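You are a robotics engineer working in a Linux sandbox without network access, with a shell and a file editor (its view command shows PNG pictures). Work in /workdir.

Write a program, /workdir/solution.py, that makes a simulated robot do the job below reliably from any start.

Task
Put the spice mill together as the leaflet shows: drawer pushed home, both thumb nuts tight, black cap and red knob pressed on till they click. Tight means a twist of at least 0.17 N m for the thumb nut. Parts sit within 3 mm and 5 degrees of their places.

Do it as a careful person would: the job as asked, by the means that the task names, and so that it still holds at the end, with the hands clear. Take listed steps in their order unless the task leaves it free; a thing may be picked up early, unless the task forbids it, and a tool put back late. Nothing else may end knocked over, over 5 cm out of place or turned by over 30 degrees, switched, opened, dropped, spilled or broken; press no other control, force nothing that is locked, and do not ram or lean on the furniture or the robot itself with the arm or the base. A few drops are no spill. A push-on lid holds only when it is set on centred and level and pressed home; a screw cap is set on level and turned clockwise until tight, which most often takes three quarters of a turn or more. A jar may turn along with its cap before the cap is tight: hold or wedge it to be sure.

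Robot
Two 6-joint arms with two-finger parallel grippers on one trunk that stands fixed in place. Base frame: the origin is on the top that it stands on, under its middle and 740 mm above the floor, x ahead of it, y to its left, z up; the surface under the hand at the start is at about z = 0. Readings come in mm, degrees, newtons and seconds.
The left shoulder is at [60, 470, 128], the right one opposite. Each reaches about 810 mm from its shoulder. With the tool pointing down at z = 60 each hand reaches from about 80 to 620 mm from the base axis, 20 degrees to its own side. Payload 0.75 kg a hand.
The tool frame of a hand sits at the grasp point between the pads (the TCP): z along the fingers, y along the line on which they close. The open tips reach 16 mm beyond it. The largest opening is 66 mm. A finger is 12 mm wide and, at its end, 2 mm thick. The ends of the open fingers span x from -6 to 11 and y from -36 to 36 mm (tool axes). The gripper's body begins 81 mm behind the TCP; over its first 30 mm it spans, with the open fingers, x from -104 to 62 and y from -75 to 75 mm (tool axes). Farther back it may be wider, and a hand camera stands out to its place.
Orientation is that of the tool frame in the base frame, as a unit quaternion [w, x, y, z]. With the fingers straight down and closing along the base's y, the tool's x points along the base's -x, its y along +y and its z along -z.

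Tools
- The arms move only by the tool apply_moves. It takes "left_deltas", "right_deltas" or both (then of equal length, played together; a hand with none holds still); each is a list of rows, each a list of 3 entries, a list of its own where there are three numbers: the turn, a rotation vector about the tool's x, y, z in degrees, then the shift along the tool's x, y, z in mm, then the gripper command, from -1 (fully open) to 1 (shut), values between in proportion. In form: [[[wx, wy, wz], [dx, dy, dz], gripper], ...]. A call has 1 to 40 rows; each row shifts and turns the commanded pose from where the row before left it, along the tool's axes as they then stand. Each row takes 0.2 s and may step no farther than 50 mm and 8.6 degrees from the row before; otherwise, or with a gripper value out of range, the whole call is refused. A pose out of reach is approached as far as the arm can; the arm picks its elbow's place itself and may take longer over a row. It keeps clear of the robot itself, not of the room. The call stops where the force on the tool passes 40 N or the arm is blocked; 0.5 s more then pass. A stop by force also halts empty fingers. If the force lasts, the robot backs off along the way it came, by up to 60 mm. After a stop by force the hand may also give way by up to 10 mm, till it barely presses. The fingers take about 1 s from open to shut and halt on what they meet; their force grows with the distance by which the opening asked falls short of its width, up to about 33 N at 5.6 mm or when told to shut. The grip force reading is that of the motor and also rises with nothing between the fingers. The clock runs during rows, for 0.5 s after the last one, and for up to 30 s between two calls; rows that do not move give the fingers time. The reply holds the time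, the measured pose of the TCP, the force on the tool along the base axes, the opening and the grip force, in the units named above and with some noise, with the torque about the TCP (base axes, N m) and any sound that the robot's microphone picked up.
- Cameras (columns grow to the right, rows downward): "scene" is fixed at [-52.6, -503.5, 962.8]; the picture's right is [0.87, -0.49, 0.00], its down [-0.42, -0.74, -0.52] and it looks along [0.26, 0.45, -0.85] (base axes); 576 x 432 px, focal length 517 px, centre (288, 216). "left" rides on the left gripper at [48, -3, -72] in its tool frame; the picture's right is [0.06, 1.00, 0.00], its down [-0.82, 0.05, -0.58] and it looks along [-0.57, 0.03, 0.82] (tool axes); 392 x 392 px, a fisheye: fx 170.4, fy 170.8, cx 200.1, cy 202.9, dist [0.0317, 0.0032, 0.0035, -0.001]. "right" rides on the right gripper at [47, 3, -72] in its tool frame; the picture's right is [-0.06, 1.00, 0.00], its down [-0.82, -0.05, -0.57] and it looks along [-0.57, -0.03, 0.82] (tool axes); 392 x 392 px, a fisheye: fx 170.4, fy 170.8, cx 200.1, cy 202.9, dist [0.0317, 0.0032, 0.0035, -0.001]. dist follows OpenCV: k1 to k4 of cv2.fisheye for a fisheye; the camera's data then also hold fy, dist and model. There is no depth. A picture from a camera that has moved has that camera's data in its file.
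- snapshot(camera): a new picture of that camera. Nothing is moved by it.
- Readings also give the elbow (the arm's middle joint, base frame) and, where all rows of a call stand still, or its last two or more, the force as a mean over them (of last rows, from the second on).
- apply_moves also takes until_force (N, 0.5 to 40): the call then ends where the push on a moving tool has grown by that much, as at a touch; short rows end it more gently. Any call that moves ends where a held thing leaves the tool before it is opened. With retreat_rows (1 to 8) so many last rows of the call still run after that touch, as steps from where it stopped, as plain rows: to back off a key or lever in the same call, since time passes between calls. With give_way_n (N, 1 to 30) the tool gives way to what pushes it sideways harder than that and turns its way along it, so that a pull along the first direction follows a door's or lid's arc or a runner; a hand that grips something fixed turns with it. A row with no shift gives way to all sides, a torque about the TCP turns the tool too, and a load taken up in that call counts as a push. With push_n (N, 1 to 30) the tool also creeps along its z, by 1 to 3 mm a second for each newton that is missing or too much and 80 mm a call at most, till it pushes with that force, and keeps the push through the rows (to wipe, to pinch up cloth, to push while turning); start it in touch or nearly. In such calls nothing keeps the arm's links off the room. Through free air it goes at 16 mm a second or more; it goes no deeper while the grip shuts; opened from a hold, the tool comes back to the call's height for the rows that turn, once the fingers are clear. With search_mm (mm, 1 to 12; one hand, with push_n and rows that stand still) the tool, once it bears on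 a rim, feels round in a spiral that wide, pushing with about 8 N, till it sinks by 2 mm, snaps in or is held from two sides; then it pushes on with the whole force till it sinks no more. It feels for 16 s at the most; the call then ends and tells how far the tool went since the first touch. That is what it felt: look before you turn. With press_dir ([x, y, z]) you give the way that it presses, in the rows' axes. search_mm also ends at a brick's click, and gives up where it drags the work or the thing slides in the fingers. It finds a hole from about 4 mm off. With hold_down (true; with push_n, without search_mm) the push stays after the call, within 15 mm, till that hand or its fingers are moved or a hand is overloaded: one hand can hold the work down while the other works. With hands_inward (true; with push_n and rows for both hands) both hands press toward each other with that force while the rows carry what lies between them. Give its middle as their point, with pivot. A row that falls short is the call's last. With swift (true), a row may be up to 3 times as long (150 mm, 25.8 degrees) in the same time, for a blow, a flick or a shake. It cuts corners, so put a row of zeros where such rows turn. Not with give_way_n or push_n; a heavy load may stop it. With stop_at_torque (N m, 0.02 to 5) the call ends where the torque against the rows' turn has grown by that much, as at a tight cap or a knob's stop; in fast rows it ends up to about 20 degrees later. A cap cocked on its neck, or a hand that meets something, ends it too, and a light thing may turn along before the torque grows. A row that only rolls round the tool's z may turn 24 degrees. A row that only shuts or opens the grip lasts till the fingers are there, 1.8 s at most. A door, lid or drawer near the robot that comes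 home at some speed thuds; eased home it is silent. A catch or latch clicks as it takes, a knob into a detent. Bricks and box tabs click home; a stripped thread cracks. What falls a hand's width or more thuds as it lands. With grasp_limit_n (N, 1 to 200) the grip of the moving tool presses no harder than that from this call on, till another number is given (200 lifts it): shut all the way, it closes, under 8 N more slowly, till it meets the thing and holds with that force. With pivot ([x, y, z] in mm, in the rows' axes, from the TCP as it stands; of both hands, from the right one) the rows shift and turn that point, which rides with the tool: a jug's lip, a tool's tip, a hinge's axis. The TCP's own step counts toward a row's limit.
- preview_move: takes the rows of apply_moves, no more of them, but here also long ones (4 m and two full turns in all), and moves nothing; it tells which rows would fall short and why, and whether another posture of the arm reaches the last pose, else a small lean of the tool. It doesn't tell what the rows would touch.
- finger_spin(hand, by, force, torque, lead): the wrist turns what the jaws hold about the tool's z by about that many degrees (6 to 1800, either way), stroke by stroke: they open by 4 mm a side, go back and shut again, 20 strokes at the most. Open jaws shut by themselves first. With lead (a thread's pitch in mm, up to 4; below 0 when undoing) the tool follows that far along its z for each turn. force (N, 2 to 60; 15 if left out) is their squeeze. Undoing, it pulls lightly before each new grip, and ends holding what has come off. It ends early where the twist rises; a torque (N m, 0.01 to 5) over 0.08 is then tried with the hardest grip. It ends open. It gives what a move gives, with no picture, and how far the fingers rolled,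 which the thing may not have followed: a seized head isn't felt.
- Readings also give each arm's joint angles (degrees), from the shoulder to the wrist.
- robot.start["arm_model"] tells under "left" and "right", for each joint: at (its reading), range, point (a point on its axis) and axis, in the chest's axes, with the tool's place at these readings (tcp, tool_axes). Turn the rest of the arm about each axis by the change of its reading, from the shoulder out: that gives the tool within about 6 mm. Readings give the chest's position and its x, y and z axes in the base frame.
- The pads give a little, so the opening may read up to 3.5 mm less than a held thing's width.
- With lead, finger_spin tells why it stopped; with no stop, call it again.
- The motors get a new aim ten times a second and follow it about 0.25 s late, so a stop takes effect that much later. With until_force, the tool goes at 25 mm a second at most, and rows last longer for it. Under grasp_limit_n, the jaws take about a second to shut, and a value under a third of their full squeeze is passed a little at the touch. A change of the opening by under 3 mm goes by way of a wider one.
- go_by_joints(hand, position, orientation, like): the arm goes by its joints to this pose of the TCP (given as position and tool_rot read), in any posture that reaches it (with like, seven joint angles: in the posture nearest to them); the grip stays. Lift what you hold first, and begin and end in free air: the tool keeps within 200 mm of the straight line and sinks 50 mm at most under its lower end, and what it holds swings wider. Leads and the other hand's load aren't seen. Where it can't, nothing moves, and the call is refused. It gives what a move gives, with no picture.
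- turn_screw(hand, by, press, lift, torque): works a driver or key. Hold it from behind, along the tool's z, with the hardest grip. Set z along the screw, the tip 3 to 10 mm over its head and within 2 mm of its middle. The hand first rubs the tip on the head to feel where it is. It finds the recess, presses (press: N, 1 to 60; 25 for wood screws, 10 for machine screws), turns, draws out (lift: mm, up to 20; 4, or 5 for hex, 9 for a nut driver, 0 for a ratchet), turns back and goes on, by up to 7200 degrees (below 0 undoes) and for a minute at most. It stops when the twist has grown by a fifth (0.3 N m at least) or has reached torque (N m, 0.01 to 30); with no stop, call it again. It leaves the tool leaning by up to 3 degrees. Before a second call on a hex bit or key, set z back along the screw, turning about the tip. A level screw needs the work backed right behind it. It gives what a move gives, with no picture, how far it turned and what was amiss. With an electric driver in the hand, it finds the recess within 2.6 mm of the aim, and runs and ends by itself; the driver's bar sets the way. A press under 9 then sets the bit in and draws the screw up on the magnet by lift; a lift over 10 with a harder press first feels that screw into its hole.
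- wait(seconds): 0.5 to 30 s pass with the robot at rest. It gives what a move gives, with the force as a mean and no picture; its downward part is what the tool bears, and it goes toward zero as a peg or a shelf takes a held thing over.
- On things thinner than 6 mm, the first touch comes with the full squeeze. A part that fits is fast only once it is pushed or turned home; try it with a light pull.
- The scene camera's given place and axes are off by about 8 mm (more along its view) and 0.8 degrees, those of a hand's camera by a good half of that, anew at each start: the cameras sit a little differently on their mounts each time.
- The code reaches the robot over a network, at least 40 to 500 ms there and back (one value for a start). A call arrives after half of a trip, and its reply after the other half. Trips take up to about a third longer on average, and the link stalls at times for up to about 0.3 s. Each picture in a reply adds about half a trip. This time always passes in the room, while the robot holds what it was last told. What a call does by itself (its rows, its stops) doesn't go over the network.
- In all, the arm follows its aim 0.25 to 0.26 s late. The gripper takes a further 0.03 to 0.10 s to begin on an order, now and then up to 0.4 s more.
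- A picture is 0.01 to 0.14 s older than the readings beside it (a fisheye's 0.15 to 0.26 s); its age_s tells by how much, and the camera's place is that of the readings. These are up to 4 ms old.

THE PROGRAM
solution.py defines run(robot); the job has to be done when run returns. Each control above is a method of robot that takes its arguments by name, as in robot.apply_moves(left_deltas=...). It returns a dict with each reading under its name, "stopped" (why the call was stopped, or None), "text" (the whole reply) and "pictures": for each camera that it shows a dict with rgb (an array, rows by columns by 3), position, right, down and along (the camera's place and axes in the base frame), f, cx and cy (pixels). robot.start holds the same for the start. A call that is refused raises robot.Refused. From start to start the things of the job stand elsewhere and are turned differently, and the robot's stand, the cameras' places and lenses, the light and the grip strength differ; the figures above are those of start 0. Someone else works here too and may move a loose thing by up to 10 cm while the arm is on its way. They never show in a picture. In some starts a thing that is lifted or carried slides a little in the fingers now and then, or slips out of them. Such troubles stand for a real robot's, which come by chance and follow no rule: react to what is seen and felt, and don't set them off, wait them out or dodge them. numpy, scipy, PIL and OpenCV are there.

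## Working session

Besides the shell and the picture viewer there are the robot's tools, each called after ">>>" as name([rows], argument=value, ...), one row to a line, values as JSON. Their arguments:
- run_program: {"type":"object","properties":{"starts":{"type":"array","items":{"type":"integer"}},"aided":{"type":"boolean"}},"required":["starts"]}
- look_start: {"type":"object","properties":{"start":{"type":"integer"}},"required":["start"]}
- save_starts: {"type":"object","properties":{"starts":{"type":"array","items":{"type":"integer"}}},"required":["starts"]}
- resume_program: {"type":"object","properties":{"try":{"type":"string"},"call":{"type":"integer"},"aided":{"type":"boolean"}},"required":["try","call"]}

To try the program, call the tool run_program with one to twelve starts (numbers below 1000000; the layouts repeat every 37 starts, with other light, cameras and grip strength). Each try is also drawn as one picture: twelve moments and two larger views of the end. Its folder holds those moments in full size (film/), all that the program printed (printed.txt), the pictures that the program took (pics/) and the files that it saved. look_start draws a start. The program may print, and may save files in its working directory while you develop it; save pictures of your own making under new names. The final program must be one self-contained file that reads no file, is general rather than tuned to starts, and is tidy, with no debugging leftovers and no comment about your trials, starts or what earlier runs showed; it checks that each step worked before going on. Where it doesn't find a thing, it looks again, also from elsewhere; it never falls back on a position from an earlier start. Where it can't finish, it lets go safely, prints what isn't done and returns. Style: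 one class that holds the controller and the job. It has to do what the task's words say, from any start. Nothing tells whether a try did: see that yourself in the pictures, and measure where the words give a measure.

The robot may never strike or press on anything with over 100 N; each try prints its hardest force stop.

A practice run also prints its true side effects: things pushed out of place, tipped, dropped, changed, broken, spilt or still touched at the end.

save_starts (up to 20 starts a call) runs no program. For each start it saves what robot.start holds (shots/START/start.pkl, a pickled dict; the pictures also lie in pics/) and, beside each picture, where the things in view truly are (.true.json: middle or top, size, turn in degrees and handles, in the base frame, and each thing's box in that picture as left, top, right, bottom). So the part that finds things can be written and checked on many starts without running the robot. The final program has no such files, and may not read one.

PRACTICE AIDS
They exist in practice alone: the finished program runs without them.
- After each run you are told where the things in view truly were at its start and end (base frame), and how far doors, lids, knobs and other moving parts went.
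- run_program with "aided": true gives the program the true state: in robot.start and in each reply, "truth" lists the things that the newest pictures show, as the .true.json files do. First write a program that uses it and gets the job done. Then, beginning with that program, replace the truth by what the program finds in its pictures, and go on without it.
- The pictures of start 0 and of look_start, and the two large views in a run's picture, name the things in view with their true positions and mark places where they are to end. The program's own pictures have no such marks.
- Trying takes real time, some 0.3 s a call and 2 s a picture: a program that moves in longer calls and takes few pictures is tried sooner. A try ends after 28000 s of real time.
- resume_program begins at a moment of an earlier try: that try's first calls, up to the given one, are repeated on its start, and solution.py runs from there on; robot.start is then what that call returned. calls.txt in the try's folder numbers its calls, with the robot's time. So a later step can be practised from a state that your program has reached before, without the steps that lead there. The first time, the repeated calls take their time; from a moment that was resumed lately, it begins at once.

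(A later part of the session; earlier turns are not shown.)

```bash
cd /workdir && cat src/d_vis.py src/e_hand.py src/f_parts.py
```

```text
# ---------------------------------------------------------------- pictures

def lens_of(picture):
    k = np.asarray(picture.get('dist', np.zeros(4)), float)
    return Record(focal=np.array([picture['f'], picture.get('fy', picture['f'])]), k=k,
                  centre=np.array([picture['cx'], picture['cy']]),
                  fisheye=picture.get('model') == 'fisheye')


def bent(lens, theta):
    if not lens.fisheye:
        return np.tan(np.minimum(theta, 1.5))
    k, t = lens.k, theta * theta
    return theta * (1 + t * (k[0] + t * (k[1] + t * (k[2] + t * k[3]))))


def project(lens, points):
    """Pixels of points given in the camera's frame."""
    r = np.hypot(points[..., 0], points[..., 1]) + 1e-9
    scale = bent(lens, np.minimum(np.arctan2(r, points[..., 2]), 1.7)) / r
    return points[..., :2] * scale[..., None] * lens.focal + lens.centre


def rays(lens, pixels):
    """Unit directions of pixels in the camera's frame."""
    flat = (np.asarray(pixels, float) - lens.centre) / lens.focal
    r = norm(flat, axis=-1, keepdims=True) + 1e-9
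    table = np.linspace(0, 1.5, 600)
    theta = np.interp(r, bent(lens, table), table)
    return np.concatenate([flat / r * np.sin(theta), np.cos(theta)], -1)


def sample(image, pixels):
    """Bilinear values of an image at an array of pixels; zero outside."""
    flat = pixels.reshape(-1, 2).astype(np.float32)
    count = len(flat)
    flat = np.vstack([flat, np.zeros((-count % 512 or 512, 2), np.float32)])
    values = cv2.remap(image, flat.reshape(-1, 512, 2), None, cv2.INTER_LINEAR)
    values = values.reshape(len(flat), -1)[:count]
    return values.reshape(pixels.shape[:-1] + image.shape[2:])


def prepare(picture):
    """A view: a picture's colours and gradients, with its lens."""
    rgb = picture['rgb'].astype(np.float32) / 255
    lab = cv2.cvtColor(rgb, cv2.COLOR_RGB2Lab)
    soft = cv2.GaussianBlur(lab, (0, 0), 0.6)
    gx = cv2.Scharr(soft, cv2.CV_32F, 1, 0) / 32
    gy = cv2.Scharr(soft, cv2.CV_32F, 0, 1) / 32
    tensor = np.dstack([(gx * gx - gy * gy).sum(2), 2 * (gx * gy).sum(2),
                        (gx * gx + gy * gy).sum(2)])
    lens = lens_of(picture)
    rows, columns = np.indices(lab.shape[:2])
    radius = np.hypot(columns - lens.centre[0], rows - lens.centre[1])
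    free = (radius < 192 if lens.fisheye else radius >= 0).astype(np.float32)
    return Record(rgb=rgb, lab=lab, gx=gx, gy=gy, tensor=tensor, lens=lens, free=free, fields={})


def edge_field(view, blur):
    """Edge direction, as a doubled angle, weighted by how clear the edge is."""
    if blur not in view.fields:
        field = view.tensor[..., :2] / (view.tensor[..., 2:] + 4.0) * view.free[..., None]
        view.fields[blur] = cv2.GaussianBlur(field, (0, 0), blur) if blur else field
    return view.fields[blur]


def visible_edges(view, form, place, covers=(), most=None):
    """Edge points and tangents of a shape at a place in the camera's frame that show there."""
    eye = inv(place)[:3, 3]
    points, tangents = edges_seen_from(form, eye)
    if most:
        keep = slice(None, None, 1 + len(points) // most)
    else:
        keep = sample(view.free, project(view.lens, apply(place, points))) > 0.9
    points, tangents = points[keep], tangents[keep]
    keep = ~hidden_by(form, points, eye)
    for other, other_place in covers:
        back = inv(other_place)
        keep[keep] = ~hidden_by(other, apply(back @ place, points[keep]), back[:3, 3])
    return points[keep], tangents[keep]


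def image_normals(lens, points, tangents):
    """Pixels and edge normals for points and tangents in the camera's frame, and how much
    of the tangent's length shows."""
    pixels = project(lens, points)
    along = project(lens, points + 0.1 * tangents) - pixels
    length = norm(along, axis=-1)
    shown = length * norm(points, axis=-1) / (0.1 * lens.focal[0])
    along = along / np.maximum(length, 1e-9)[..., None]
    return pixels, np.stack([along[..., 1], -along[..., 0]], -1), np.minimum(shown, 1)


def edge_support(view, pixels, normals, blur):
    """From -1 to 1: whether the picture has an edge there that runs the same way."""
    field = sample(edge_field(view, blur), pixels)
    nx, ny = normals[..., 0], normals[..., 1]
    return field[..., 0] * (nx * nx - ny * ny) + field[..., 1] * 2 * nx * ny


def outline_scores(view, form, places, blur, covers=()):
    """For a stack of like places in the camera's frame: the edges' support, and their count."""
    points, tangents = visible_edges(view, form, places[0], covers, 120)
    _, normals, shown = image_normals(view.lens, apply(places[0], points),
                                      tangents @ places[0][:3, :3].T)
    pixels = project(view.lens, apply(places, points).astype(np.float32))
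    return (edge_support(view, pixels, normals, blur) @ shown, sample(view.free, pixels) @ shown)


def edge_peaks(view, pixels, normals, reach):
    """Offsets and strengths of the edges that cross each normal within reach."""
    offsets = np.arange(-np.ceil(reach), np.ceil(reach) + 0.1, 0.5)
    at = pixels[:, None] + offsets[:, None] * normals[:, None]
    gx, gy = sample(view.gx, at), sample(view.gy, at)
    nx, ny = normals[:, 0, None, None], normals[:, 1, None, None]
    across = ((gx * nx + gy * ny) ** 2).sum(2)
    along = ((gx * ny - gy * nx) ** 2).sum(2)
    size = np.sqrt(across)
    before, here, after = size[:, :-2], size[:, 1:-1], size[:, 2:]
    where = offsets[1:-1] + 0.25 * (after - before) / np.maximum(2 * here - before - after, 1e-6)
    clear = np.maximum(across - 3 * along, 0) / (across + 3.0) * (size / (size + 6.0)) ** 0.5
    peak = (here > before) & (here >= after)
    return np.where(peak, where, 0), clear[:, 1:-1] * peak * sample(view.free, at)[:, 1:-1]


def evidence(view, form, place, covers=()):
    """How much of a shape's outline the picture bears out, by length and in every direction."""
    points, tangents = visible_edges(view, form, place, covers)
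    if len(points) < 10:
        return 0.0
    pixels, normals, shown = image_normals(view.lens, apply(place, points),
                                           tangents @ place[:3, :3].T)
    where, strength = edge_peaks(view, pixels, normals, 3)
    support = (strength * np.exp(-0.5 * (where / 0.9) ** 2)).max(1)
    scale = view.lens.focal[0] / norm(apply(place, form.middle))
    step = form.spacing * scale
    apart = pixels[:, None] - pixels
    crowd = np.exp(-0.5 * (((apart * normals).sum(2) / 1.2) ** 2 + (norm(apart, axis=2) / step) ** 2))
    length = 2.5 * step / crowd.sum(1) * np.minimum(1, 2 * shown)
    spread = (normals.T * length) @ normals + 1e-6 * np.eye(2)
    weakest = np.linalg.eigvals(np.linalg.solve(spread, (normals.T * length * support) @ normals))
    return float(length @ (support - 0.12) / (3.2 * scale * (form.high - form.low).sum())
                 + 0.4 * weakest.real.min())


def fit_edges(items, layout, sigma, reaches=(4, 3, 2, 1.5, 1.2), start=None):
    """Finds the numbers x for which the models' edges best lie on those in the pictures.

    items are (view, shape, covers); layout(x) gives each item's place in its camera's
    frame, covers are (shape, place) in the same frame, and sigma is the spread of x round zero.
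    """
    sigma = np.asarray(sigma, float)
    x = np.zeros(len(sigma)) if start is None else np.array(start, float)
    prior = np.diag(sigma ** -2.0)
    steps = np.diag(np.minimum(sigma, 1.0) * 0.02)
    edges, information, support, counts = None, prior, [], []
    for stage, reach in enumerate(reaches):
        places = layout(x)
        if stage % 2 == 0:
            edges = [visible_edges(view, form, place, covers)
                     for (view, form, covers), place in zip(items, places)]
        moved = [layout(x + step) for step in steps]
        slopes, wheres, strengths, counts = [], [], [], []
        for i, ((view, _, _), (points, tangents)) in enumerate(zip(items, edges)):
            inside = apply(places[i], points)
            pixels, normals, shown = image_normals(view.lens, inside,
                                                   tangents @ places[i][:3, :3].T)
            others = np.array([apply(m[i], points) for m in moved])
            slopes.append(((project(view.lens, others) - pixels) * normals).sum(2).T
                          / np.diag(steps))
            where, strength = edge_peaks(view, pixels, normals, 1.5 * reach + 1)
            wheres.append(where)
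            strengths.append(strength * np.minimum(1, 1.5 * shown)[:, None])
            counts.append(len(points))
        slope, where, strength = np.vstack(slopes), np.vstack(wheres), np.vstack(strengths)
        change = np.zeros(len(x))
        for width in reach * np.array([1.0, 0.8, 0.65, 0.5, 0.5]):
            miss = where - (slope @ change)[:, None]
            liking = strength * np.exp(-0.5 * (miss / width) ** 2)
            support = liking.max(1, initial=0)
            sharp = liking ** 3
            target = (sharp * where).sum(1) / (sharp.sum(1) + 1e-12)
            weight = support / max(0.6, width) ** 2
            information = (slope.T * weight) @ slope + prior
            change = np.linalg.solve(information, slope.T @ (weight * target) - prior @ x)
        x = x + change
    parts = np.split(support, np.cumsum(counts)[:-1])
    return Record(x=x, score=float(support.sum() / (len(support) + 5)), information=information,
                  scores=[float(p.sum() / (len(p) + 5)) for p in parts], counts=counts,
                  oddness=float(x @ prior @ x))


# ---------------------------------------------------------------- the hand

TIP = 16.0
PAD_X, PAD_Z = 3.5, 10.0
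FINGER_LINES = (((8.5, 0, 16), (-1.1, 0, 16), 6), ((-1.1, 0, 16), (-24, 6.33, -47.1), 24),
                ((8.5, 2.28, 16), (16.74, 18.87, -24.1), 16))
FINGER_CORNERS = np.array([(8.5, 0, 16), (-1.1, 0, 16), (8.5, 2.3, 16), (-27, 6.5, -56),
                           (-20, 8, -80), (20, 23, -36), (30, 24, -45), (33, 24, -55),
                           (30, 5, -47), (20, 26, -80)])


def finger_edges(width):
    """The fingers' outline as the hand camera sees it, in the tool's frame."""
    points, tangents = [], []
    for side in (-1, 1):
        for a, b, count in FINGER_LINES:
            a, b = ((np.array(p) + Y * width / 2) * (1, side, 1) for p in (a, b))
            along = (np.arange(count)[:, None] + 0.7) / (count + 0.4)
            points.append(a + along * (b - a))
            tangents.append(np.tile(unit(b - a), (count, 1)))
    return wire(points, tangents)


def mask_fingers(view, mount, width):
    """Marks the fingers and the gripper's body as not free in a hand camera's view."""
    taken = np.zeros(view.free.shape, np.uint8)
    along = np.linspace(0, 1, 8)[:, None, None, None]
    for side in (-1, 1):
        corners = (FINGER_CORNERS + Y * width / 2) * (1, side, 1)
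        filled = (corners[:, None] * along + corners[None] * (1 - along)).reshape(-1, 3)
        pixels = project(view.lens, apply(inv(mount), filled))
        cv2.fillConvexPoly(taken, cv2.convexHull(np.round(pixels).astype(np.int32)), 1)
    taken[335:] = 1
    view.free = view.free * (cv2.dilate(taken, np.ones((5, 5), np.uint8)) == 0)
    view.fields = {}


def find_mount(views, nominal):
    """The camera's true seat on the hand, from views that show the fingers."""
    forms = [finger_edges(view.width) for view in views]
    offsets = np.stack(np.meshgrid(*[np.arange(-13, 14, 1.0)] * 3), -1).reshape(-1, 3)
    score = -0.0002 * (offsets ** 2).sum(1)
    for view, form in zip(views, forms):
        pixels, normals, _ = image_normals(view.lens,
                                           apply(inv(nominal), form.points - offsets[:, None]),
                                           (form.tangents @ nominal[:3, :3])[None])
        score = score + edge_support(view, pixels, normals, 1.0).mean(1)
    found = fit_edges([(view, form, ()) for view, form in zip(views, forms)],
                      lambda x: [inv(nudge(nominal, x))] * len(views),
                      (12, 12, 12, 1, 1, 1), (2, 1.5, 1.2, 1.2),
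                      np.r_[offsets[score.argmax()], 0, 0, 0])
    return nudge(nominal, found.x), found.score


def hand_balls(width):
    """Balls (x, y, z, radius) that fill the hand, in the tool's frame."""
    balls = []
    for z in (14.5, 11, 7, 2, -4, -11, -18, -25, -34, -45, -58, -70):
        back = min(TIP - z, 66)
        radius = min(1.15 + 0.157 * back, 10)
        low, high = -1.1 - 0.363 * back + radius, 8.5 + 0.2 * back - radius
        if -40 < z < 0:
            balls += [(x, side * (width / 2 + 0.1 * back + 2 * radius - 2), z, 2)
                      for x in (low - radius + 2, high + radius - 2) for side in (-1, 1)]
        high += 9 * (z < -40)
        for x in np.linspace(low, high, 2 + int((high - low) / radius / 1.6)):
            balls += [(x, side * (width / 2 + 0.1 * back + radius), z, radius) for side in (-1, 1)]
    balls += [(x, y, -92, 15) for x in (-20, 0, 20) for y in np.linspace(-62, 62, 8)]
    balls += [(x, y, -76, 10) for x in (-14, 14) for y in np.linspace(-60, 60, 7)]
    balls += [(52, 0, -78, 13), (38, 0, -88, 10), (-80, 0, -128, 30), (-50, 0, -130, 22),
              (0, 0, -125, 34), (0, 0, -160, 36), (0, 0, -200, 40)]
    balls = np.array(balls, float)
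    balls[:, 3] += 0.04 * np.maximum(-balls[:, 2], 0)
    return balls


# ---------------------------------------------------------------- the things on the table

STUDS = (-42.0, 42.0)
CRANK_THROW = 70.0
LEAFLET_LEAN = 27.0
HOLDERS = {'spindle': shift(70, 75, 6), 'bridge': shift(-43, 15, 25)}

MILL = shape([box((-70, 70), (-115, 60), (0, 12)), box((-52.2, 52.2), (-52.2, 52.2), (12, 80)),
              box((-36, 36), (-52.25, -52.2), (57, 72)),
              box((-25, 25), (-25, 25), (74, 80), cut=True), rod(18, 52, 74, cut=True),
              box((-29.7, 29.7), (-52.2, 44), (12, 52), cut=True, mouth=-Y),
              rod(8, 55, 64), rod(4.5, 57, 64, cut=True)]
             + [rod(6, 80, 127.5, at=(x, 0)) for x in STUDS]
             + [rod(3, 127.5, 148, at=(x, 0)) for x in STUDS], 5.0, 45)
WORKS_BOARD = shape([box((-120, 120), (-115, 115), (0, 17))], 9.0, 8)
CRANK_BOARD = shape([box((-100, 100), (-80, 80), (0, 10))], 7.0, 8)
LEAFLET = shape([box((-210, 210), (0, 1), (0, 297))], 12.0, 4)

DRAWER = shape([box((-27.7, 27.7), (-33.2, 55.5), (0, 35.5)),
                box((-29.4, 29.4), (-37.7, -33.2), (0, 35.5)),
                box((-23.9, 23.9), (-33.2, 51.8), (3.7, 35.5), cut=True),
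                lathe([(-55, 4.5), (-52.3, 7.4), (-37.7, 3.2)], at=(0, 18.5), axis=1)], 4.0, 45)
RING = shape([rod(17, 0, 8), box((-24, 24), (-24, 24), (8, 14)), rod(18.5, 14, 26),
              rod(15, 0, 26, cut=True)], 3.0)
SPINDLE = shape([rod(4, 0, 8.5), lathe([(8.5, 13), (21, 13), (36.6, 6)]), rod(4.1, 36.6, 95.3),
                 box((-3, 3), (-3, 3), (95.3, 110.6)), rod(2.6, 110.6, 121)], 2.5)
HOPPER = shape([lathe([(0, 22.4), (10.5, 22.4), (27, 28.3), (45.5, 29)]),
                lathe([(0, 20.2), (10.5, 20.2), (27, 26.3), (45.5, 27.4)], cut=True)], 3.5, 60)
BRIDGE = shape([box((-54, 54), (-11, 11), (0, 8)), rod(4.4, 0, 8, cut=True)]
               + [rod(3.4, 0, 8, at=(x, 0), cut=True) for x in STUDS], 3.0)
NUT = shape([rod(7, 0, 5), rod(12.4, 5, 14), rod(3, 0, 14, cut=True)], 2.0)
SPACER = shape([rod(9, 0, 17.5), rod(4.4, 0, 17.5, cut=True)], 2.0)
CRANK = shape([rod(11, 0, 14), box((0, 71), (-7.9, 7.9), (0, 4)), rod(7.9, 0, 4, at=(71, 0)),
               rod(3.8, 4, 19, at=(CRANK_THROW, 0)), rod(2.5, 19, 21, at=(CRANK_THROW, 0), edges=False),
               box((-3.1, 3.1), (-3.1, 3.1), (0, 14), cut=True)], 2.5)
KNOB = shape([lathe([(0, 9), (16, 9), (21, 12), (30.3, 12.6), (36, 8)]), rod(3.7, 0, 0.4)], 2.2)
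CAP = shape([rod(8, 0, 14), lathe([(14, 6), (16, 1)], edges=False), rod(2.8, 0, 0.4)], 1.8)

MILL_BULK = shape([box((-54, 54), (-54, 54), (0, 82), edges=False),
                   box((-56, 56), (-28, 28), (82, 150), edges=False)], probes=8)
POLE = shape([rod(55, 0, 90, edges=False), rod(32, 90, 900, edges=False)])
ARM_BASE = shape([rod(105, 0, 25, edges=False), rod(75, 25, 170, edges=False)])
UNSURVEYED = shape([box((100, 900), (-900, 900), (0, 150), edges=False),
                    box((520, 900), (-900, 900), (0, 270), edges=False)])


def part_list():
    """The parts in the leaflet's order.

    tone is the part's lightness, redness and yellowness against the table. seat is its place on
    the mill, and period the turn after which it fits again. It is held at grip, where it is width
    wide, with the hand turned by a multiple of grip_step from grip_yaw. stops are the heights
    over the seat at which it meets something, and rest that to which it sinks without force.
    """
    def part(name, form, tone, seat, period, grip, width, stops, rest=0, grip_yaw=0, grip_step=15):
        return Record(name=name, form=form, tone=tone, seat=shift(*seat), period=period,
                      grip=np.array(grip, float), width=width, stops=stops, rest=rest,
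                      grip_yaw=grip_yaw, grip_step=grip_step, holder=HOLDERS.get(name),
                      place=None, held=None, seated=False)

    brass = (0.8, 0.09, 0.55)
    return [
        part('drawer', DRAWER, (0.88, 0.12, 0.24), (0, -14.3, 12), 360, (0, -14, 22), 55.4, (),
             grip_yaw=90, grip_step=180),
        part('ring burr', RING, (0.72, 0.01, 0), (0, 0, 67), 90, (0, 0, 22.5), 37, (50, 14)),
        part('spindle', SPINDLE, (0.5, 0.09, 0.2), (0, 0, 56.5), 90, (0, 0, 101), 6, (35.5,),
             grip_step=90),
        part('hopper', HOPPER, (0.45, 0.27, 0.45), (0, 0, 81), 0, (0, 0, 38), 57.5, (97.5, 12)),
        part('bridge', BRIDGE, (0.47, 0.01, 0), (0, 0, 127.5), 180, (0, 0, 4), 22, (50, 20.5),
             grip_step=180),
        part('thumb nut', NUT, brass, (STUDS[0], 0, 135.5), 0, (0, 0, 9.5), 24.6, (12.5,), 5.5),
        part('thumb nut', NUT, brass, (STUDS[1], 0, 135.5), 0, (0, 0, 9.5), 24.6, (12.5,), 5.5),
        part('spacer', SPACER, (1.3, 0.01, 0), (0, 0, 135.5), 0, (0, 0, 11), 18, (42,)),
        part('crank', CRANK, (0.9, 0.01, 0), (0, 0, 153), 360, (0, 0, 9), 22, (24.5,),
             grip_step=180),
        part('black cap', CAP, (0.42, 0.01, 0), (0, 0, 167.5), 0, (0, 0, 9), 16, (10,), 3),
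        part('red knob', KNOB, (0.67, 0.5, 0.18), (CRANK_THROW, 0, 157), 0, (0, 0, 26), 24.6,
             (17,), 3)]


def opening_for(part):
    return min(max(part.width + 15, 24), 66)


def off_colour(part, tones):
    """How unlike the part's colour these tones are; about 1 is usual for the part itself."""
    light, red, yellow = part.tone
    return ((np.log(tones[..., 0] / light) / 0.35) ** 2 + ((tones[..., 1] - red) / 0.08) ** 2
            + ((tones[..., 2] - yellow) / (0.07 + 0.35 * yellow)) ** 2)
```

```bash
cd /workdir && cat src/g_move.py
```

```text
# ---------------------------------------------------------------- the controller

TAKE_UP = np.array([0.8, 1.2, 0.9, 0.7, 0.7, 0.6])
RUN_UP = 14.0
GROUND_STEP = 3.0
GROUND = np.stack(np.meshgrid(np.arange(40, 620, GROUND_STEP), np.arange(-560, 570, GROUND_STEP),
                              [0.0], indexing='ij'), -1)[:, :, 0]
APPROACH = 45.0
LEANS = (0, 10, 20, 30, 40, -10, -20, -30)
DRAWER_ENTRY, DRAWER_LEFT_OUT = 99.0, 54.0
NUT_GAP, STROKE = 32.0, 120.0
PARK = (290, 480, 270, 0, 0)
SURVEY = ((310, 430, 210, 0, 0), (440, 420, 200, 0, 0), (430, 260, 200, -15, 5),
          (310, 250, 200, -20, 0), (190, 270, 200, -70, 0), (210, 80, 210, -75, 10),
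          (400, 110, 200, 0, 10), (340, 130, 210, -45, 30))


class Trouble(Exception):
    """A step did not work out; its message says why."""


class MillAssembler:
    """Drives both arms, keeps track of the things on the table and builds the mill."""

    def __init__(self, robot):
        self.robot = robot
        self.arms = [self.new_arm('left', 1), self.new_arm('right', -1)]
        self.fixtures = {'unsurveyed': Record(form=UNSURVEYED, place=pose())}
        self.parts = part_list()
        self.views = []
        self.random = np.random.default_rng(0)

    def new_arm(self, name, side):
        start = self.robot.start
        arm = Record(name=name, side=side, shoulder=np.array([60.0, 470.0 * side, 128.0]),
                     mirror=np.array([-side, 1, 1, -side, 1, -side]), offsets=np.zeros(6),
                     base=pose(), grip=-1.0, holding=None, sense=np.ones(6))
        self.read(arm, start)
        arm.aim = arm.q + self.sag(arm, arm.q)
        picture = start['pictures'][name]
        axes = Rotation.from_matrix(np.array([picture[k] for k in ('right', 'down', 'along')]).T)
        arm.mount = (inv(arm_chain(arm.shoulder, arm.q)[2])
                     @ pose(picture['position'], axes.as_matrix()))
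        return arm

    # ------------------------------------------------------------ readings and kinematics

    @staticmethod
    def read(arm, reply):
        arm.q = np.delete(reply[arm.name + '_joint angles'], 2) * arm.mirror
        w, x, y, z = reply[arm.name + '_tool_rot']
        tool = pose(reply[arm.name + '_position'], Rotation.from_quat([x, y, z, w]).as_matrix())
        q = solve_arm(arm.shoulder, tool)
        if q is not None and np.abs(q - arm.q).max() < 1:
            arm.q = (arm.q + q) / 2
        arm.width = reply[arm.name + '_width']
        arm.force = np.array(reply[arm.name + '_wrist_force'])
        arm.torque = np.array(reply[arm.name + '_wrist_torque'])

    @staticmethod
    def sag(arm, q):
        """How far the joints' aims lie from the joints when they bear the arm's weight."""
        elbow, wrist, tool = arm_chain(np.zeros(3), q)
        elbow, wrist, tip = (np.hypot(p[..., 0], p[..., 1]) for p in (elbow, wrist, tool[..., 3]))
        weight = 0.6 * wrist + 0.4 * tip
        return np.stack([0 * tip, 0.2 - 0.003 * weight, -0.15 - 0.0009 * (weight - elbow), 0 * tip,
                         -0.002 * (tip - wrist), 0 * tip], -1)

    @staticmethod
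    def friction(sag):
        """How far an aim has to lead a joint before it slides; that grows with its load."""
        return np.array([0.16, 0.2, 0.12, 0.18, 0.2, 0.08]) + np.abs(sag) * (0, 0.5, 0.65, 0, 0, 0)

    @staticmethod
    def tool_at(arm, q=None):
        """Where the tool truly is, as far as the calibration knows."""
        return arm.base @ arm_chain(arm.shoulder, (arm.q if q is None else q) + arm.offsets)[2]

    @staticmethod
    def joints_for(arm, tool, spare=0.0):
        """Joint readings that put the tool there, or None; spare keeps off the limits."""
        q = solve_arm(arm.shoulder, inv(arm.base) @ tool)
        if q is None:
            return None
        q = q - arm.offsets
        return q if np.all((q > JOINT_LOW + spare) & (q < JOINT_HIGH - spare)) else None

    # ------------------------------------------------------------ keeping clear

    def obstacles(self, arm, but=()):
        things = list(self.fixtures.values()) + self.parts
        found = [(thing.form, thing.place) for thing in things
                 if thing.place is not None and not any(thing is other for other in but)]
        return found + [(POLE, pose()), (ARM_BASE, shift(*arm.shoulder[:2]))]

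    def clearance(self, arm, q, width, but=(), load=None):
        """For each row of joints, the least gap between the arm with its load and the room."""
        elbow, wrist, tool = arm_chain(arm.shoulder, q + arm.offsets)
        balls = hand_balls(width)
        if load is not None:
            balls = np.vstack([balls, np.c_[load, np.zeros(len(load))]])
        forearm = np.stack([wrist + (elbow - wrist) * k for k in (0.2, 0.4, 0.6)], 1)
        centres = apply(arm.base, np.concatenate([apply(tool, balls[:, :3]), forearm], 1))
        radii = np.r_[balls[:, 3], 40, 40, 40]
        gaps = np.minimum(centres[..., 2] - radii, 40)
        for form, place in self.obstacles(arm, but):
            near = norm(centres - apply(place, form.middle), axis=-1) - radii < form.reach + 40
            if near.any():
                gap = -depth_in_shape(form, apply(inv(place), centres[near]))
                gaps[near] = np.minimum(gaps[near], gap - radii[np.nonzero(near)[1]])
        return gaps.min(1)

    def route(self, arm, goal):
        """Joint waypoints to the goal that keep well clear of everything, or None."""
        part = arm.holding
        load = None if part is None else apply(part.held, part.form.points[::4])
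        ends = np.array([arm.q, goal])
        end_tips = self.tool_at(arm, ends)[:, :3, 3]
        end_gaps = self.clearance(arm, ends, arm.width, [part], load)

        def clear(way):
            path = self.in_steps(way, 2.0)
            tips = self.tool_at(arm, path)[:, None, :3, 3]
            need = end_gaps - 1.5 + 0.2 * norm((tips - end_tips) * (1, 1, 0.2), axis=2)
            gaps = self.clearance(arm, path, arm.width, [part], load)
            return np.all(gaps >= np.minimum(need.min(1), 22))

        if clear(ends):
            return [goal]
        outs, ins = ([way for way in self.ways_out(arm, q) if clear(way)] for q in ends)
        ways = [out + back[::-1] for out in outs for back in ins]
        ways.sort(key=lambda way: norm(np.diff(way, axis=0)[:, :3], axis=1).sum())
        return next((way[1:] for way in ways[:400] if clear(way)), None)

    def ways_out(self, arm, q):
        """Ways up and aside from a posture, as joint waypoints."""
        tool = self.tool_at(arm, q)
        out = (tool[:3, 3] - arm.shoulder) * (1, 1, 0)
        inward = 360 * unit(out) - out
        offsets = [pull * inward + rise * Z for pull in (0, 0.4, 0.9) for rise in (40, 90, 150, 220)]
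        offsets += [rot(Z * yaw) @ (70, 0, rise) for yaw in range(0, 360, 45) for rise in (5, 60)]
        yield [q]
        for offset in offsets:
            way = [self.joints_for(arm, shift(*offset * k) @ tool) for k in (0.25, 0.6, 1)]
            if not any(point is None for point in way):
                yield [q] + way
        for first in (q, self.joints_for(arm, tool @ shift(z=-35))):
            for lift in (10, 20, 35) if first is not None else ():
                yield [q, first, first - lift * np.eye(6)[1]]

    @staticmethod
    def in_steps(way, most):
        legs = [np.linspace(a, b, 2 + int(np.abs(b - a).max() / most))[1:]
                for a, b in zip(way, way[1:])]
        return np.vstack([way[0]] + legs)

    # ------------------------------------------------------------ moving

    def send(self, arm, steps, **options):
        """Plays steps of the commanded pose; a number among them sets the fingers' opening."""
        rows = []
        for step in steps:
            if np.isscalar(step):
                arm.grip, step = float(np.clip(1 - step / 33, -1, 1)), pose()
            rows.append([rotvec(step).tolist(), step[:3, 3].tolist(), arm.grip])
        for first in range(0, len(rows), 40):
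            reply = self.robot.apply_moves(**{arm.name + '_deltas': rows[first:first + 40]},
                                           **options)
            self.read(arm, reply)
            if reply['stopped']:
                break
        return reply

    def steps_along(self, arm, way, stride):
        """Steps that take the joints along these waypoints, aiming ahead of their friction."""
        path = self.in_steps(way, 1.0)
        sags = self.sag(arm, path)
        lag, aims = arm.aim - path[0] - sags[0], [arm.aim]
        for q, move, sag in zip(path[1:], np.diff(path, axis=0), sags[1:]):
            taken_up = np.sign(move) * np.maximum(self.friction(sag), np.sign(move) * lag)
            lag = lag + (taken_up - lag) * np.minimum(1, np.abs(move) / 0.08)
            aims.append(q + sag + lag)
        aims = self.in_steps(aims, 0.5)
        poses = arm_chain(arm.shoulder, aims)[2]
        steps = inv(poses[:-1]) @ poses[1:]
        cost = np.cumsum(np.r_[0, np.maximum(norm(steps[:, :3, 3], axis=1) / stride,
                                             norm(rotvec(steps), axis=1) / 8.0) + 1e-9])
        marks = np.linspace(0, cost[-1], int(np.ceil(cost[-1])) + 1)
        poses = arm_chain(arm.shoulder, np.array([np.interp(marks, cost, a) for a in aims.T]).T)[2]
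        arm.aim = aims[-1]
        return list(inv(poses[:-1]) @ poses[1:])

    def follow(self, arm, way, stride=44.0, **options):
        """Goes along joint waypoints; a joint that slid then has its aim one friction ahead."""
        way = [arm.q] + list(way)
        path = self.in_steps(way, 1.0)
        reply = self.send(arm, self.steps_along(arm, way, stride) + [pose()], **options)
        sag, moved = self.sag(arm, arm.q), arm.q - path[max(0, len(path) - 8)]
        friction = self.friction(sag)
        lead = np.where(np.abs(moved) > 0.12, np.sign(moved) * friction,
                        np.clip(arm.aim - arm.q - sag, -friction, friction))
        arm.aim = arm.q if reply['stopped'] else arm.q + sag + lead
        return reply

    def relax(self, arm):
        """Puts the aim where it just bears the arm's weight, so that nothing springs back."""
        arm.aim = arm.q + self.sag(arm, arm.q)
        tool = arm_chain(arm.shoulder, arm.aim)[2]
        x, y, z, w = Rotation.from_matrix(tool[:3, :3]).as_quat().tolist()
        self.read(arm, self.robot.go_by_joints(
            hand=arm.name, position=tool[:3, 3].tolist(), orientation=[w, x, y, z],
            like=np.insert(arm.aim * arm.mirror, 2, 0).tolist()))

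    def travel(self, arm, tool):
        goal = self.joints_for(arm, tool)
        way = None if goal is None else self.route(arm, goal)
        if way is None:
            raise Trouble('no clear way for the %s hand' % arm.name)
        if self.follow(arm, way)['stopped']:
            raise Trouble('the %s hand met something on its way' % arm.name)

    def line_to(self, arm, tool):
        here = self.tool_at(arm)
        count = 1 + int(norm((tool - here)[:3, 3]) / 8 + norm(rotvec(inv(here) @ tool)) / 4)
        way = [self.joints_for(arm, between(here, tool, (k + 1) / count)) for k in range(count)]
        if any(q is None for q in way):
            raise Trouble('the %s hand cannot reach there' % arm.name)
        return way

    def glide(self, arm, tool, stride=20.0, **options):
        return self.follow(arm, self.line_to(arm, tool), stride, **options)

    def reach(self, arm, tool, onward, within=0.7, point=(0, 0, 10)):
        """Comes to a pose with every joint turning the way it will when the hand goes onward.

        That takes up the joints' friction and play alike each time.
        """
        way = self.line_to(arm, shift(*-RUN_UP * onward) @ tool)
        goal = self.line_to(arm, tool)[-1]
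        run = goal - way[-1]
        arm.sense = np.where(np.abs(run) > 0.25, np.sign(run), arm.sense)
        way[-1] = goal - arm.sense * np.maximum(np.abs(run), TAKE_UP)
        for tries_left in (2, 1, 0):
            if self.follow(arm, way, 25)['stopped']:
                raise Trouble('the %s hand met something' % arm.name)
            way = way[-1:]
            if tries_left and np.any((goal - arm.q) * arm.sense < 0.25 * TAKE_UP):
                continue
            self.follow(arm, [0.45 * arm.q + 0.55 * goal], 8)
            self.go_on(arm, tool, 8)
            miss = apply(self.tool_at(arm), point) - apply(tool, point)
            self.note('   reach', miss)
            if norm(miss - 0.7 * (miss @ onward) * onward) < within:
                break

    def go_on(self, arm, tool, stride=5.0, **options):
        """Goes on from where reach ended, without turning a joint back by a little."""
        way = np.array(self.line_to(arm, tool))
        back = (way[-1] - arm.q) * arm.sense
        held = (back < 0) & (back > -0.15)
        way[:, held] = arm.q[held]
        return self.follow(arm, way, stride, **options)

    def close_in(self, arm, tool):
        """Brings the open fingers the last bit of their way, and lets the arm rest there."""
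        for _ in range(3):
            self.go_on(arm, tool)
            short = (inv(self.tool_at(arm)) @ tool)[:3, 3]
            self.note('close_in', short)
            if not 1.5 < short[2] < 8:
                break
        if short[2] > 3.5:
            raise Trouble('the fingers came down on something')
        self.relax(arm)

    def stand(self, arm, x, y, z, yaw, lean):
        """Goes to a pose that is given for the left hand, mirrored for the right one."""
        self.travel(arm, pose((x, y * arm.side, z), hand_rotation(yaw * arm.side, lean)))

    def park(self, arm):
        x, y, z = PARK[:3]
        if norm(self.tool_at(arm)[:3, 3] - (x, y * arm.side, z)) > 40:
            self.stand(arm, *PARK)

    def take_turn(self, arm):
        """Gets the other arm out of this one's way."""
        self.park(self.arms[arm is self.arms[0]])

    def set_opening(self, arm, width, **options):
        if abs(arm.grip - 1 + width / 33) > 0.01 or options:
            self.send(arm, [width], **options)

    def look(self, arm):
        """A view from the hand's camera, with the fingers masked."""
        view = prepare(self.robot.snapshot(camera=arm.name)['pictures'][arm.name])
        view.arm, view.q, view.width, view.sightings = arm, arm.q, arm.width, {}
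        view.camera = self.tool_at(arm) @ arm.mount
        mask_fingers(view, arm.mount, arm.width)
        return view
```

```bash
cd /workdir && cat src/h_survey.py src/i_find.py
```

```text
    # ------------------------------------------------------------ surveying the table

    def tones(self, views, points, sharpness=10):
        """Lightness, redness and yellowness at points of the table, against its own grey."""
        total, weights = 0.0, 1e-9
        for view in views:
            inside = apply(inv(view.camera), points).astype(np.float32)
            pixels = project(view.lens, inside)
            weight = sample(view.free, pixels) * (200 / norm(inside, axis=-1)) ** sharpness
            total = total + sample(view.rgb, pixels) / view.arm.grey * weight[..., None]
            weights = weights + weight
        r, g, b = np.moveaxis(total / weights[..., None], -1, 0) + 0.03
        tone = np.stack([(r + g + b) / 3, (r - g) / (r + g), (g - b) / (g + b)], -1)
        return np.where(weights[..., None] > 1e-6, tone, (1, 0, 0))

    @staticmethod
    def table_grey(views):
        colours = []
        for view in views:
            inside = apply(inv(view.camera), GROUND[::3, ::3].reshape(-1, 3))
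            pixels = project(view.lens, inside)
            near = (sample(view.free, pixels) > 0.9) & (norm(inside, axis=1) < 380)
            colours.append(sample(view.rgb, pixels[near]))
        colours = np.vstack(colours)
        plain = np.ptp(colours, axis=1) < 0.3 * colours.max(1) - 0.02
        return np.median(colours[plain], axis=0)

    @staticmethod
    def best_rectangle(mask, form, yaws):
        """Where the shape's footprint best covers a mask of the ground grid."""
        span = np.arange(-60, 61) * GROUND_STEP
        window = np.stack(np.meshgrid(span, span, [form.middle[2]], indexing='ij'), -1)[:, :, 0]
        found = []
        for yaw in yaws:
            gap = np.maximum(*np.moveaxis(np.abs(window @ rot(Z * yaw))[..., :2]
                                          - (form.high - form.low)[:2] / 2, -1, 0))
            kernel = (gap < 0) / (gap < 0).sum() - ((gap > 0) & (gap < 25)) / (gap < 25).sum() * 2
            score = cv2.filter2D(mask.astype(np.float32), -1, kernel, borderType=cv2.BORDER_CONSTANT)
            at = np.unravel_index(score.argmax(), score.shape)
            found.append((score[at], pose(GROUND[at], rot(Z * yaw)) @ shift(*-form.middle[:2])))
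        return max(found, key=lambda entry: entry[0])

    def covers(self, camera, but=()):
        """The tall things that may hide others, in a camera's frame."""
        things = [self.fixtures.get('mill')] + [part for part in self.parts if part.seated]
        return [(thing.form, inv(camera) @ thing.place) for thing in things
                if thing is not None and not any(thing is other for other in but)]

    def support(self, views, form, places, blur, covered=False):
        """How well the pictures' edges bear out each of a stack of like places."""
        total, count = 0.0, 12.0
        for view in views:
            covers = self.covers(view.camera) if covered else ()
            score, seen = outline_scores(view, form, inv(view.camera) @ places, blur, covers)
            total, count = total + score, count + 0.5 * (seen + seen.max())
        return total / count

    def home_in(self, views, form, place, spread, blur, tries=500):
        """Random search round a place, narrowing; spread is for shifts and turns."""
        for scale in (1.0, 0.55, 0.3):
            steps = self.random.normal(size=(tries, 6)) * spread * scale
            steps[0] = 0
            middle, turns = apply(place, form.middle), rot(steps[:, 3:])
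            places = pose(middle + steps[:, :3] - turns @ middle, turns) @ place
            scores = self.support(views, form, places, round(max(0.7, blur * scale), 1))
            place = places[scores.argmax()]
        return place, scores.max()

    @staticmethod
    def nearest_views(views, point, count):
        """The views that show a point best."""
        def worth(view):
            inside = apply(inv(view.camera), point + 25 * np.vstack([np.eye(3), -np.eye(3)]))
            return np.mean(sample(view.free, project(view.lens, inside)) / norm(inside, axis=1))
        return [view for view in sorted(views, key=worth, reverse=True)[:count] if worth(view) > 0]

    def sight(self, view, thing, slack):
        """Measures where a fixture lies in one view, for the calibration."""
        view.sightings.pop(thing.name, None)
        place, form = thing.place, thing.form
        if len(visible_edges(view, form, inv(view.camera) @ place)[0]) < 50:
            return
        if slack > 3:
            place, _ = self.home_in([view], form, place, slack * np.array([1, 1, .6, .12, .12, .2]),
                                    1.5 + slack / 6, 900)
        place = inv(view.camera) @ place
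        found = fit_edges([(view, form, self.covers(view.camera, [thing]))],
                          lambda x: [nudge(place, x, form.middle)], (8, 8, 8, 3, 3, 3))
        if found.score > 0.22 and found.counts[0] >= 50:
            view.sightings[thing.name] = (nudge(place, found.x, form.middle), found.information)

    def calibrate(self):
        """Fits the arms' joint offsets and seats, and the fixtures' places, to all sightings."""
        names = list(self.fixtures)
        starts = [self.fixtures[name].place for name in names]
        seen = [(view, names.index(name), *sighting)
                for view in self.views for name, sighting in view.sightings.items()]
        middles = np.array([self.fixtures[names[k]].form.middle for _, k, _, _ in seen])[:, None]
        measured = np.array([place for _, _, place, _ in seen])
        weights = []
        for (view, _, _, information), middle in zip(seen, apply(measured, middles)[:, 0]):
            lever = middle - apply(inv(view.arm.mount), -WRIST_TO_TCP * Z)
            play = np.vstack([np.radians(np.cross(np.eye(3), lever)).T, np.eye(3)]) * 0.4
            spread = 2 * np.linalg.inv(information) + play @ play.T + np.diag([.3] * 3 + [.01] * 3)
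            weights.append(np.linalg.cholesky(np.linalg.inv(spread)).T)
        sigma = np.r_[np.tile((1, 1, 1, 2.2, 2.2, 2.2, 3, 3, 2, 0.3, 0.3), 2),
                      np.tile((200, 200, 50), len(names))]

        def misfit(x):
            for arm, values in zip(self.arms, x[:22].reshape(2, 11)):
                arm.offsets = values[:6]
                arm.base = shift(*values[6:9]) @ turn((*values[9:], 0), arm.shoulder)
            for name, start, (dx, dy, yaw) in zip(names, starts, x[22:].reshape(-1, 3)):
                self.fixtures[name].place = nudge(start, (dx, dy, 0, 0, 0, yaw))
            for arm in self.arms:
                views = [view for view in self.views if view.arm is arm]
                for view, tool in zip(views, self.tool_at(arm, np.array([v.q for v in views]))):
                    view.camera = tool @ arm.mount
            model = (inv(np.array([view.camera for view, *_ in seen]))
                     @ np.array([self.fixtures[names[k]].place for _, k, _, _ in seen]))
            errors = np.c_[(apply(model, middles) - apply(measured, middles))[:, 0],
                           rotvec(model @ inv(measured))]
            errors = (np.array(weights) @ errors[..., None])[..., 0]
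            errors *= (1 + (errors ** 2).sum(1, keepdims=True) / 10) ** -0.4
            return np.r_[errors.ravel(), x / sigma]

        guess = np.zeros(len(sigma))
        guess[:22] = np.concatenate([
            np.r_[arm.offsets, apply(arm.base, arm.shoulder) - arm.shoulder, rotvec(arm.base)[:2]]
            for arm in self.arms])
        errors = misfit(least_squares(misfit, guess, x_scale=sigma, max_nfev=25, ftol=1e-4).x)
        return np.sqrt((errors[:6 * len(seen)].reshape(-1, 6) ** 2).sum(1))

    def find_fixtures(self):
        """Finds the boards, the mill and the leaflet in the survey, and calibrates on them."""
        light, red, yellow = np.moveaxis(self.tones(self.views, GROUND + 12 * Z), -1, 0)
        wood = (yellow > 0.1) & (light > 0.7)
        self.fixtures = {}
        for name, form, side in (('works board', WORKS_BOARD, 1), ('crank board', CRANK_BOARD, -1)):
            _, place = self.best_rectangle(wood & (GROUND[..., 1] * side > 40), form,
                                           range(-135, -44, 3))
            self.add_fixture(name, form, place, 12)
        self.calibrate()
        dark = (light < 0.7) & (np.abs(GROUND[..., 1]) < 280)
        _, place = self.best_rectangle(dark, MILL, range(0, 180, 10))
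        centre = apply(place, MILL.middle * (1, 1, 0))
        self.add_fixture('mill', MILL, self.best_stance(
            MILL, [pose(centre, rot(Z * yaw)) @ shift(*-MILL.middle[:2]) for yaw in range(0, 360, 8)],
            28), 8)
        self.calibrate()
        stances = [pose((x, y, 0), rot(Z * yaw) @ rot(-X * LEAFLET_LEAN))
                   for x in (400, 460, 520) for y in range(-90, 211, 60) for yaw in (-93, -90, -87, -84)]
        self.add_fixture('leaflet', LEAFLET, self.best_stance(LEAFLET, stances, 30), 0)
        for view in self.views:
            for thing in self.fixtures.values():
                self.sight(view, thing, 4)
        return self.calibrate()

    def add_fixture(self, name, form, place, slack):
        self.fixtures[name] = thing = Record(name=name, form=form, place=place)
        for view in self.nearest_views(self.views, apply(place, form.middle), 7 * (slack > 0)):
            self.sight(view, thing, slack)

    def scan(self, views, form, places, reach, step, blur=2.0):
        """Slides each of these places about on the table; gives scores and places, best first."""
        span = np.arange(-reach, reach + 0.1, step)
        slides = pose(np.stack(np.meshgrid(span, span, [0]), -1).reshape(-1, 3))
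        slides = slides[np.argsort(norm(slides[:, :3, 3], axis=1))]
        found = []
        for place in places:
            scores = self.support(views, form, slides @ place, blur)
            found.append((scores.max(), slides[scores.argmax()] @ place))
        return sorted(found, key=lambda entry: -entry[0])

    def best_stance(self, form, places, reach):
        """The best of these upright places of a fixture."""
        middle = np.mean([apply(place, form.middle * (1, 1, 0)) for place in places], axis=0)
        views = self.nearest_views(self.views, middle, 5)
        found = [self.home_in(views, form, place, np.array([3, 3, 0, 0, 0, 3]), 2.0, 200)
                 for _, place in self.scan(views, form, places, reach, 4)[:5]]
        return max(found, key=lambda entry: entry[1])[0]

    def look_around(self, arm):
        self.take_turn(arm)
        self.set_opening(arm, 66)
        views = []
        for stance in SURVEY:
            self.stand(arm, *stance)
            views.append(self.look(arm))
        return views

    def survey(self):
        for arm in self.arms:
            self.stand(arm, *PARK)
        for arm in self.arms:
            first = prepare(self.robot.start['pictures'][arm.name])
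            first.width = self.robot.start[arm.name + '_width']
            self.set_opening(arm, 20)
            second = prepare(self.robot.snapshot(camera=arm.name)['pictures'][arm.name])
            second.width = arm.width
            arm.mount, _ = find_mount([first, second], arm.mount)
            self.views += self.look_around(arm)
            arm.grey = self.table_grey(self.views[-len(SURVEY):])
        self.find_fixtures()

    # ------------------------------------------------------------ finding the parts

    def floor_at(self, points):
        """The height of the table, a board or the mill's plate under the points."""
        floor = np.zeros(np.shape(points)[:-1])
        for name in ('works board', 'crank board', 'mill'):
            thing = self.fixtures[name]
            slab = thing.form.solids[0]
            flat = apply(inv(thing.place), np.multiply(points, (1, 1, 0)) + Z * 5)
            floor = np.where(depth_in(slab, flat) > 0, slab.high[2], floor)
        return floor

    def in_leaflet(self, points):
        inside = apply(inv(self.fixtures['leaflet'].place), points)
        return (inside[..., 1] > -10) & (np.abs(inside[..., 0]) < LEAFLET.high[0] + 10)

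    def spots(self, views):
        """Points over the table round which the pictures' edges run in many directions."""
        points = GROUND + (self.floor_at(GROUND) + 12)[..., None] * Z
        mill = inv(self.fixtures['mill'].place)
        total, weights = 0.0, 1e-9
        for view in views:
            strength = view.tensor[..., 2] / (view.tensor[..., 2] + 4.0) * view.free
            busy = cv2.GaussianBlur(strength, (0, 0), 3.5) - norm(edge_field(view, 3.5), axis=2)
            inside = apply(inv(view.camera), points).astype(np.float32)
            pixels, distance = project(view.lens, inside), norm(inside, axis=-1)
            weight = sample(view.free, pixels) * (200 / distance) ** 6 * (distance < 420)
            weight[weight > 0] *= ~hidden_by(MILL_BULK, apply(mill, points[weight > 0]),
                                             (mill @ view.camera)[:3, 3])
            total, weights = total + sample(busy, pixels) * weight, weights + weight
        busy = cv2.GaussianBlur(total / weights, (0, 0), 1.2)
        busy[self.in_leaflet(points)] = 0
        for foot, radius in [((0, 0), 70)] + [(arm.shoulder[:2], 115) for arm in self.arms]:
            busy[norm(points[..., :2] - foot, axis=-1) < radius] = 0
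        peaks = (busy == cv2.dilate(busy, np.ones((7, 7)))) & (busy > 0.25)
        bonus = np.minimum(0.6 * busy[peaks] - 0.33, 0)
        return sorted(zip(points[peaks], bonus), key=lambda spot: -spot[1])

    def resting(self, form, point, rotation):
        """The shape with this rotation, set down with its middle over the point."""
        place = pose(point, rotation) @ shift(*-form.middle)
        return shift(z=self.floor_at(point) - apply(place, form.points)[:, 2].min()) @ place

    def stances(self, part, point, tilts):
        """The ways in which a part may stand or lie round a point."""
        step, period = 12 if part.form.reach > 45 else 18, part.period or 1
        return [self.resting(part.form, point, rot(Z * yaw) @ rot(Y * tilt) @ rot(Z * roll))
                for tilt in tilts for roll in range(0, period if tilt % 180 else 1, 90)
                for yaw in range(0, 360 if tilt % 180 else period, step)]

    def merit(self, views, part, score, place):
        """A fit's score, less what its colour and its whereabouts speak against it."""
        points = apply(place, part.form.points)
        height = (points[:, 2] - self.floor_at(points)).min()
        tone = np.median(self.tones(views, apply(place, part.form.core), 4), axis=0)
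        slack = norm(views[-1].camera[:3, 3] - points[0]) / 30 + 9 * (part.holder is not None)
        return (score - 0.015 * min(off_colour(part, tone), 25)
                - 0.3 * self.in_leaflet(points).any() - 0.008 * max(abs(height) - slack, 0))

    def polish(self, views, part, place):
        """Fits a rough place of a part to pictures, each of which may be a little off."""
        form, count = part.form, len(views)
        place, _ = self.home_in(views, form, place, np.array([2, 2, 2, 8, 8, 6]), 1.6, 300)
        backs = [inv(view.camera) for view in views]

        def layout(x):
            slips = [(0, 0)] + list(x[6:].reshape(-1, 2))
            return [shift(*slip) @ back @ nudge(place, x[:6], form.middle)
                    for slip, back in zip(slips, backs)]

        items = [(view, form, self.covers(view.camera)) for view in views]
        x = fit_edges(items, layout, (4, 4, 2, 8, 8, 8) + (2, 2) * (count - 1),
                      (2.5, 2, 1.5, 1.2)).x
        score = np.mean([evidence(view, form, seen, covers)
                         for (view, _, covers), seen in zip(items, layout(x))])
        place = nudge(place, x[:6], form.middle)
        return self.merit(views, part, score, place), place

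    def is_taken(self, point, part):
        """Whether another part is known to lie at this point."""
        for other in self.parts:
            if other is not part and other.place is not None:
                inside = apply(inv(other.place), point)
                if np.all((inside > other.form.low - 6) & (inside < other.form.high + 6)):
                    return True
        return False

    def search(self, part, views, spots, tilts):
        """Places near the spots that look like the part, the best first."""
        form, rough = part.form, []
        patch = np.stack(np.meshgrid(*[np.arange(-12, 13, 4)] * 2, [0]), -1).reshape(-1, 3)
        for spot, bonus in spots:
            near = self.nearest_views(views, spot, 3)
            if (near and not self.is_taken(spot, part)
                    and off_colour(part, self.tones(near, spot + patch, 4)).min() < 4):
                found = self.scan(near[:2], form, self.stances(part, spot, tilts),
                                  *((40, 4) if form.reach > 40 else (15, 3)))
                rough += [(self.merit(near, part, score, place) + bonus, bonus, place, near)
                          for score, place in found[:2]]
        rough.sort(key=lambda lead: -lead[0])
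        leads = []
        for _, bonus, place, near in rough[:10]:
            merit, place = self.polish(near, part, place)
            if not self.is_taken(apply(place, form.middle), part):
                leads.append((merit + bonus, place))
        leads.sort(key=lambda lead: -lead[0])
        middles = [apply(place, form.middle) for _, place in leads]
        return [place for k, (merit, place) in enumerate(leads) if merit > -0.05
                and all(norm(middles[k] - other) > 25 for other in middles[:k])]

    def peer(self, point, distance, besides=None):
        """A view of a point from a hand that hovers over it; besides is a view to differ from."""
        tools = np.array([pose(point, hand_rotation(yaw, lean)) @ shift(z=-distance - more)
                          for more in (0, 35, 80) for lean in (0, 25) for yaw in range(0, 360, 30)])
        mill, options = inv(self.fixtures['mill'].place), []
        for arm in self.arms:
            costs = self.posture_costs(arm, tools, tools @ shift(z=-15), 66, room=15)
            for tool, cost in zip(tools, costs):
                eye = (tool @ arm.mount)[:3, 3]
                if np.isfinite(cost) and not hidden_by(MILL_BULK, apply(mill, [point]),
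                                                       apply(mill, eye))[0]:
                    cost += norm(eye - point) / 40 + norm(self.joints_for(arm, tool) - arm.q) / 150
                    if besides is not None:
                        cost += 9 * (arm is not besides.arm) - norm(eye - besides.camera[:3, 3]) / 35
                    options.append((cost, arm, tool))
        if not options:
            raise Trouble('no hand can look there')
        _, arm, tool = min(options, key=lambda option: option[0])
        self.take_turn(arm)
        self.set_opening(arm, 66)
        self.travel(arm, tool)
        return self.look(arm)

    def recognise(self, part, views, lead, reach):
        """How the part lies near a lead, judged from close views; with the merit."""
        form, point = part.form, apply(lead, part.form.middle)
        best = self.polish(views, part, lead)
        for tilt in range(0, 181, 30):
            if tilt == 0 or best[0] < 0.2 or not part.period:
                found = self.scan(views, form, self.stances(part, point, [tilt]), reach, 3)
                best = max([best] + [self.polish(views, part, place) for _, place in found[:2]],
                           key=lambda entry: entry[0])
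        merit, place = best
        if (form is SPACER or form is BRIDGE) and tilt_of(place) > 90:
            place = place @ turn(180 * X, form.middle)
        return merit, place

    def confirm(self, part, lead):
        """Looks at a lead from two sides; if the part is there, notes how it lies."""
        part.place, form = lead, part.form
        above = apply(lead, form.points)[:, 2].max() - apply(lead, form.middle)[2]
        views = [self.peer(apply(lead, form.middle), above + 58)]
        merit, place = self.recognise(part, views, lead, 18)
        self.note('first', merit, part, place)
        if merit > 0.06:
            views.append(self.peer(apply(place, form.middle), above + 30, views[0]))
            merit, place = self.recognise(part, views, place, 6)
            self.note('second', merit, part, place)
        found = merit > (0.1 if form is SPINDLE else 0.17) and not self.is_taken(apply(place, form.middle), part)
        part.place = place if found else None
        return found

    def leads_in(self, views, part, tilts=(0, 90, 180)):
        return self.search(part, views, self.spots(views), tilts)

    def locate(self, part, leads):
        """Finds the part: at one of the leads, else round about, else anywhere on the table."""
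        if any(self.confirm(part, lead) for lead in leads[:3]):
            return
        if leads:
            point = apply(leads[0], part.form.middle) * (1, 1, 0)
            views = [self.peer(point, 170)]
            views.append(self.peer(point, 170, views[0]))
            if any(self.confirm(part, lead) for lead in self.leads_in(views, part)[:2]):
                return
        views = [view for arm in self.arms for view in self.look_around(arm)]
        if not any(self.confirm(part, lead) for lead in self.leads_in(views, part)[:4]):
            raise Trouble('the %s is nowhere to be seen' % part.name)

    def find_parts(self):
        """Picks the parts out of the survey, the large ones first, and looks at each closely."""
        spots, leads = self.spots(self.views), []
        for part in sorted(self.parts, key=lambda part: (part.holder is None, -part.form.reach)):
            if part.holder is None:
                found = self.search(part, self.views, spots, (0,) if part.period else (0, 80))
            else:
                found = [self.fixtures['works board'].place @ part.holder]
            part.place = found[0] if found else None
            leads.append((part, found))
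        leads.sort(key=lambda entry: -entry[1][0][1, 3] if entry[1] else np.inf)
        for part, found in leads:
            self.locate(part, found)
```

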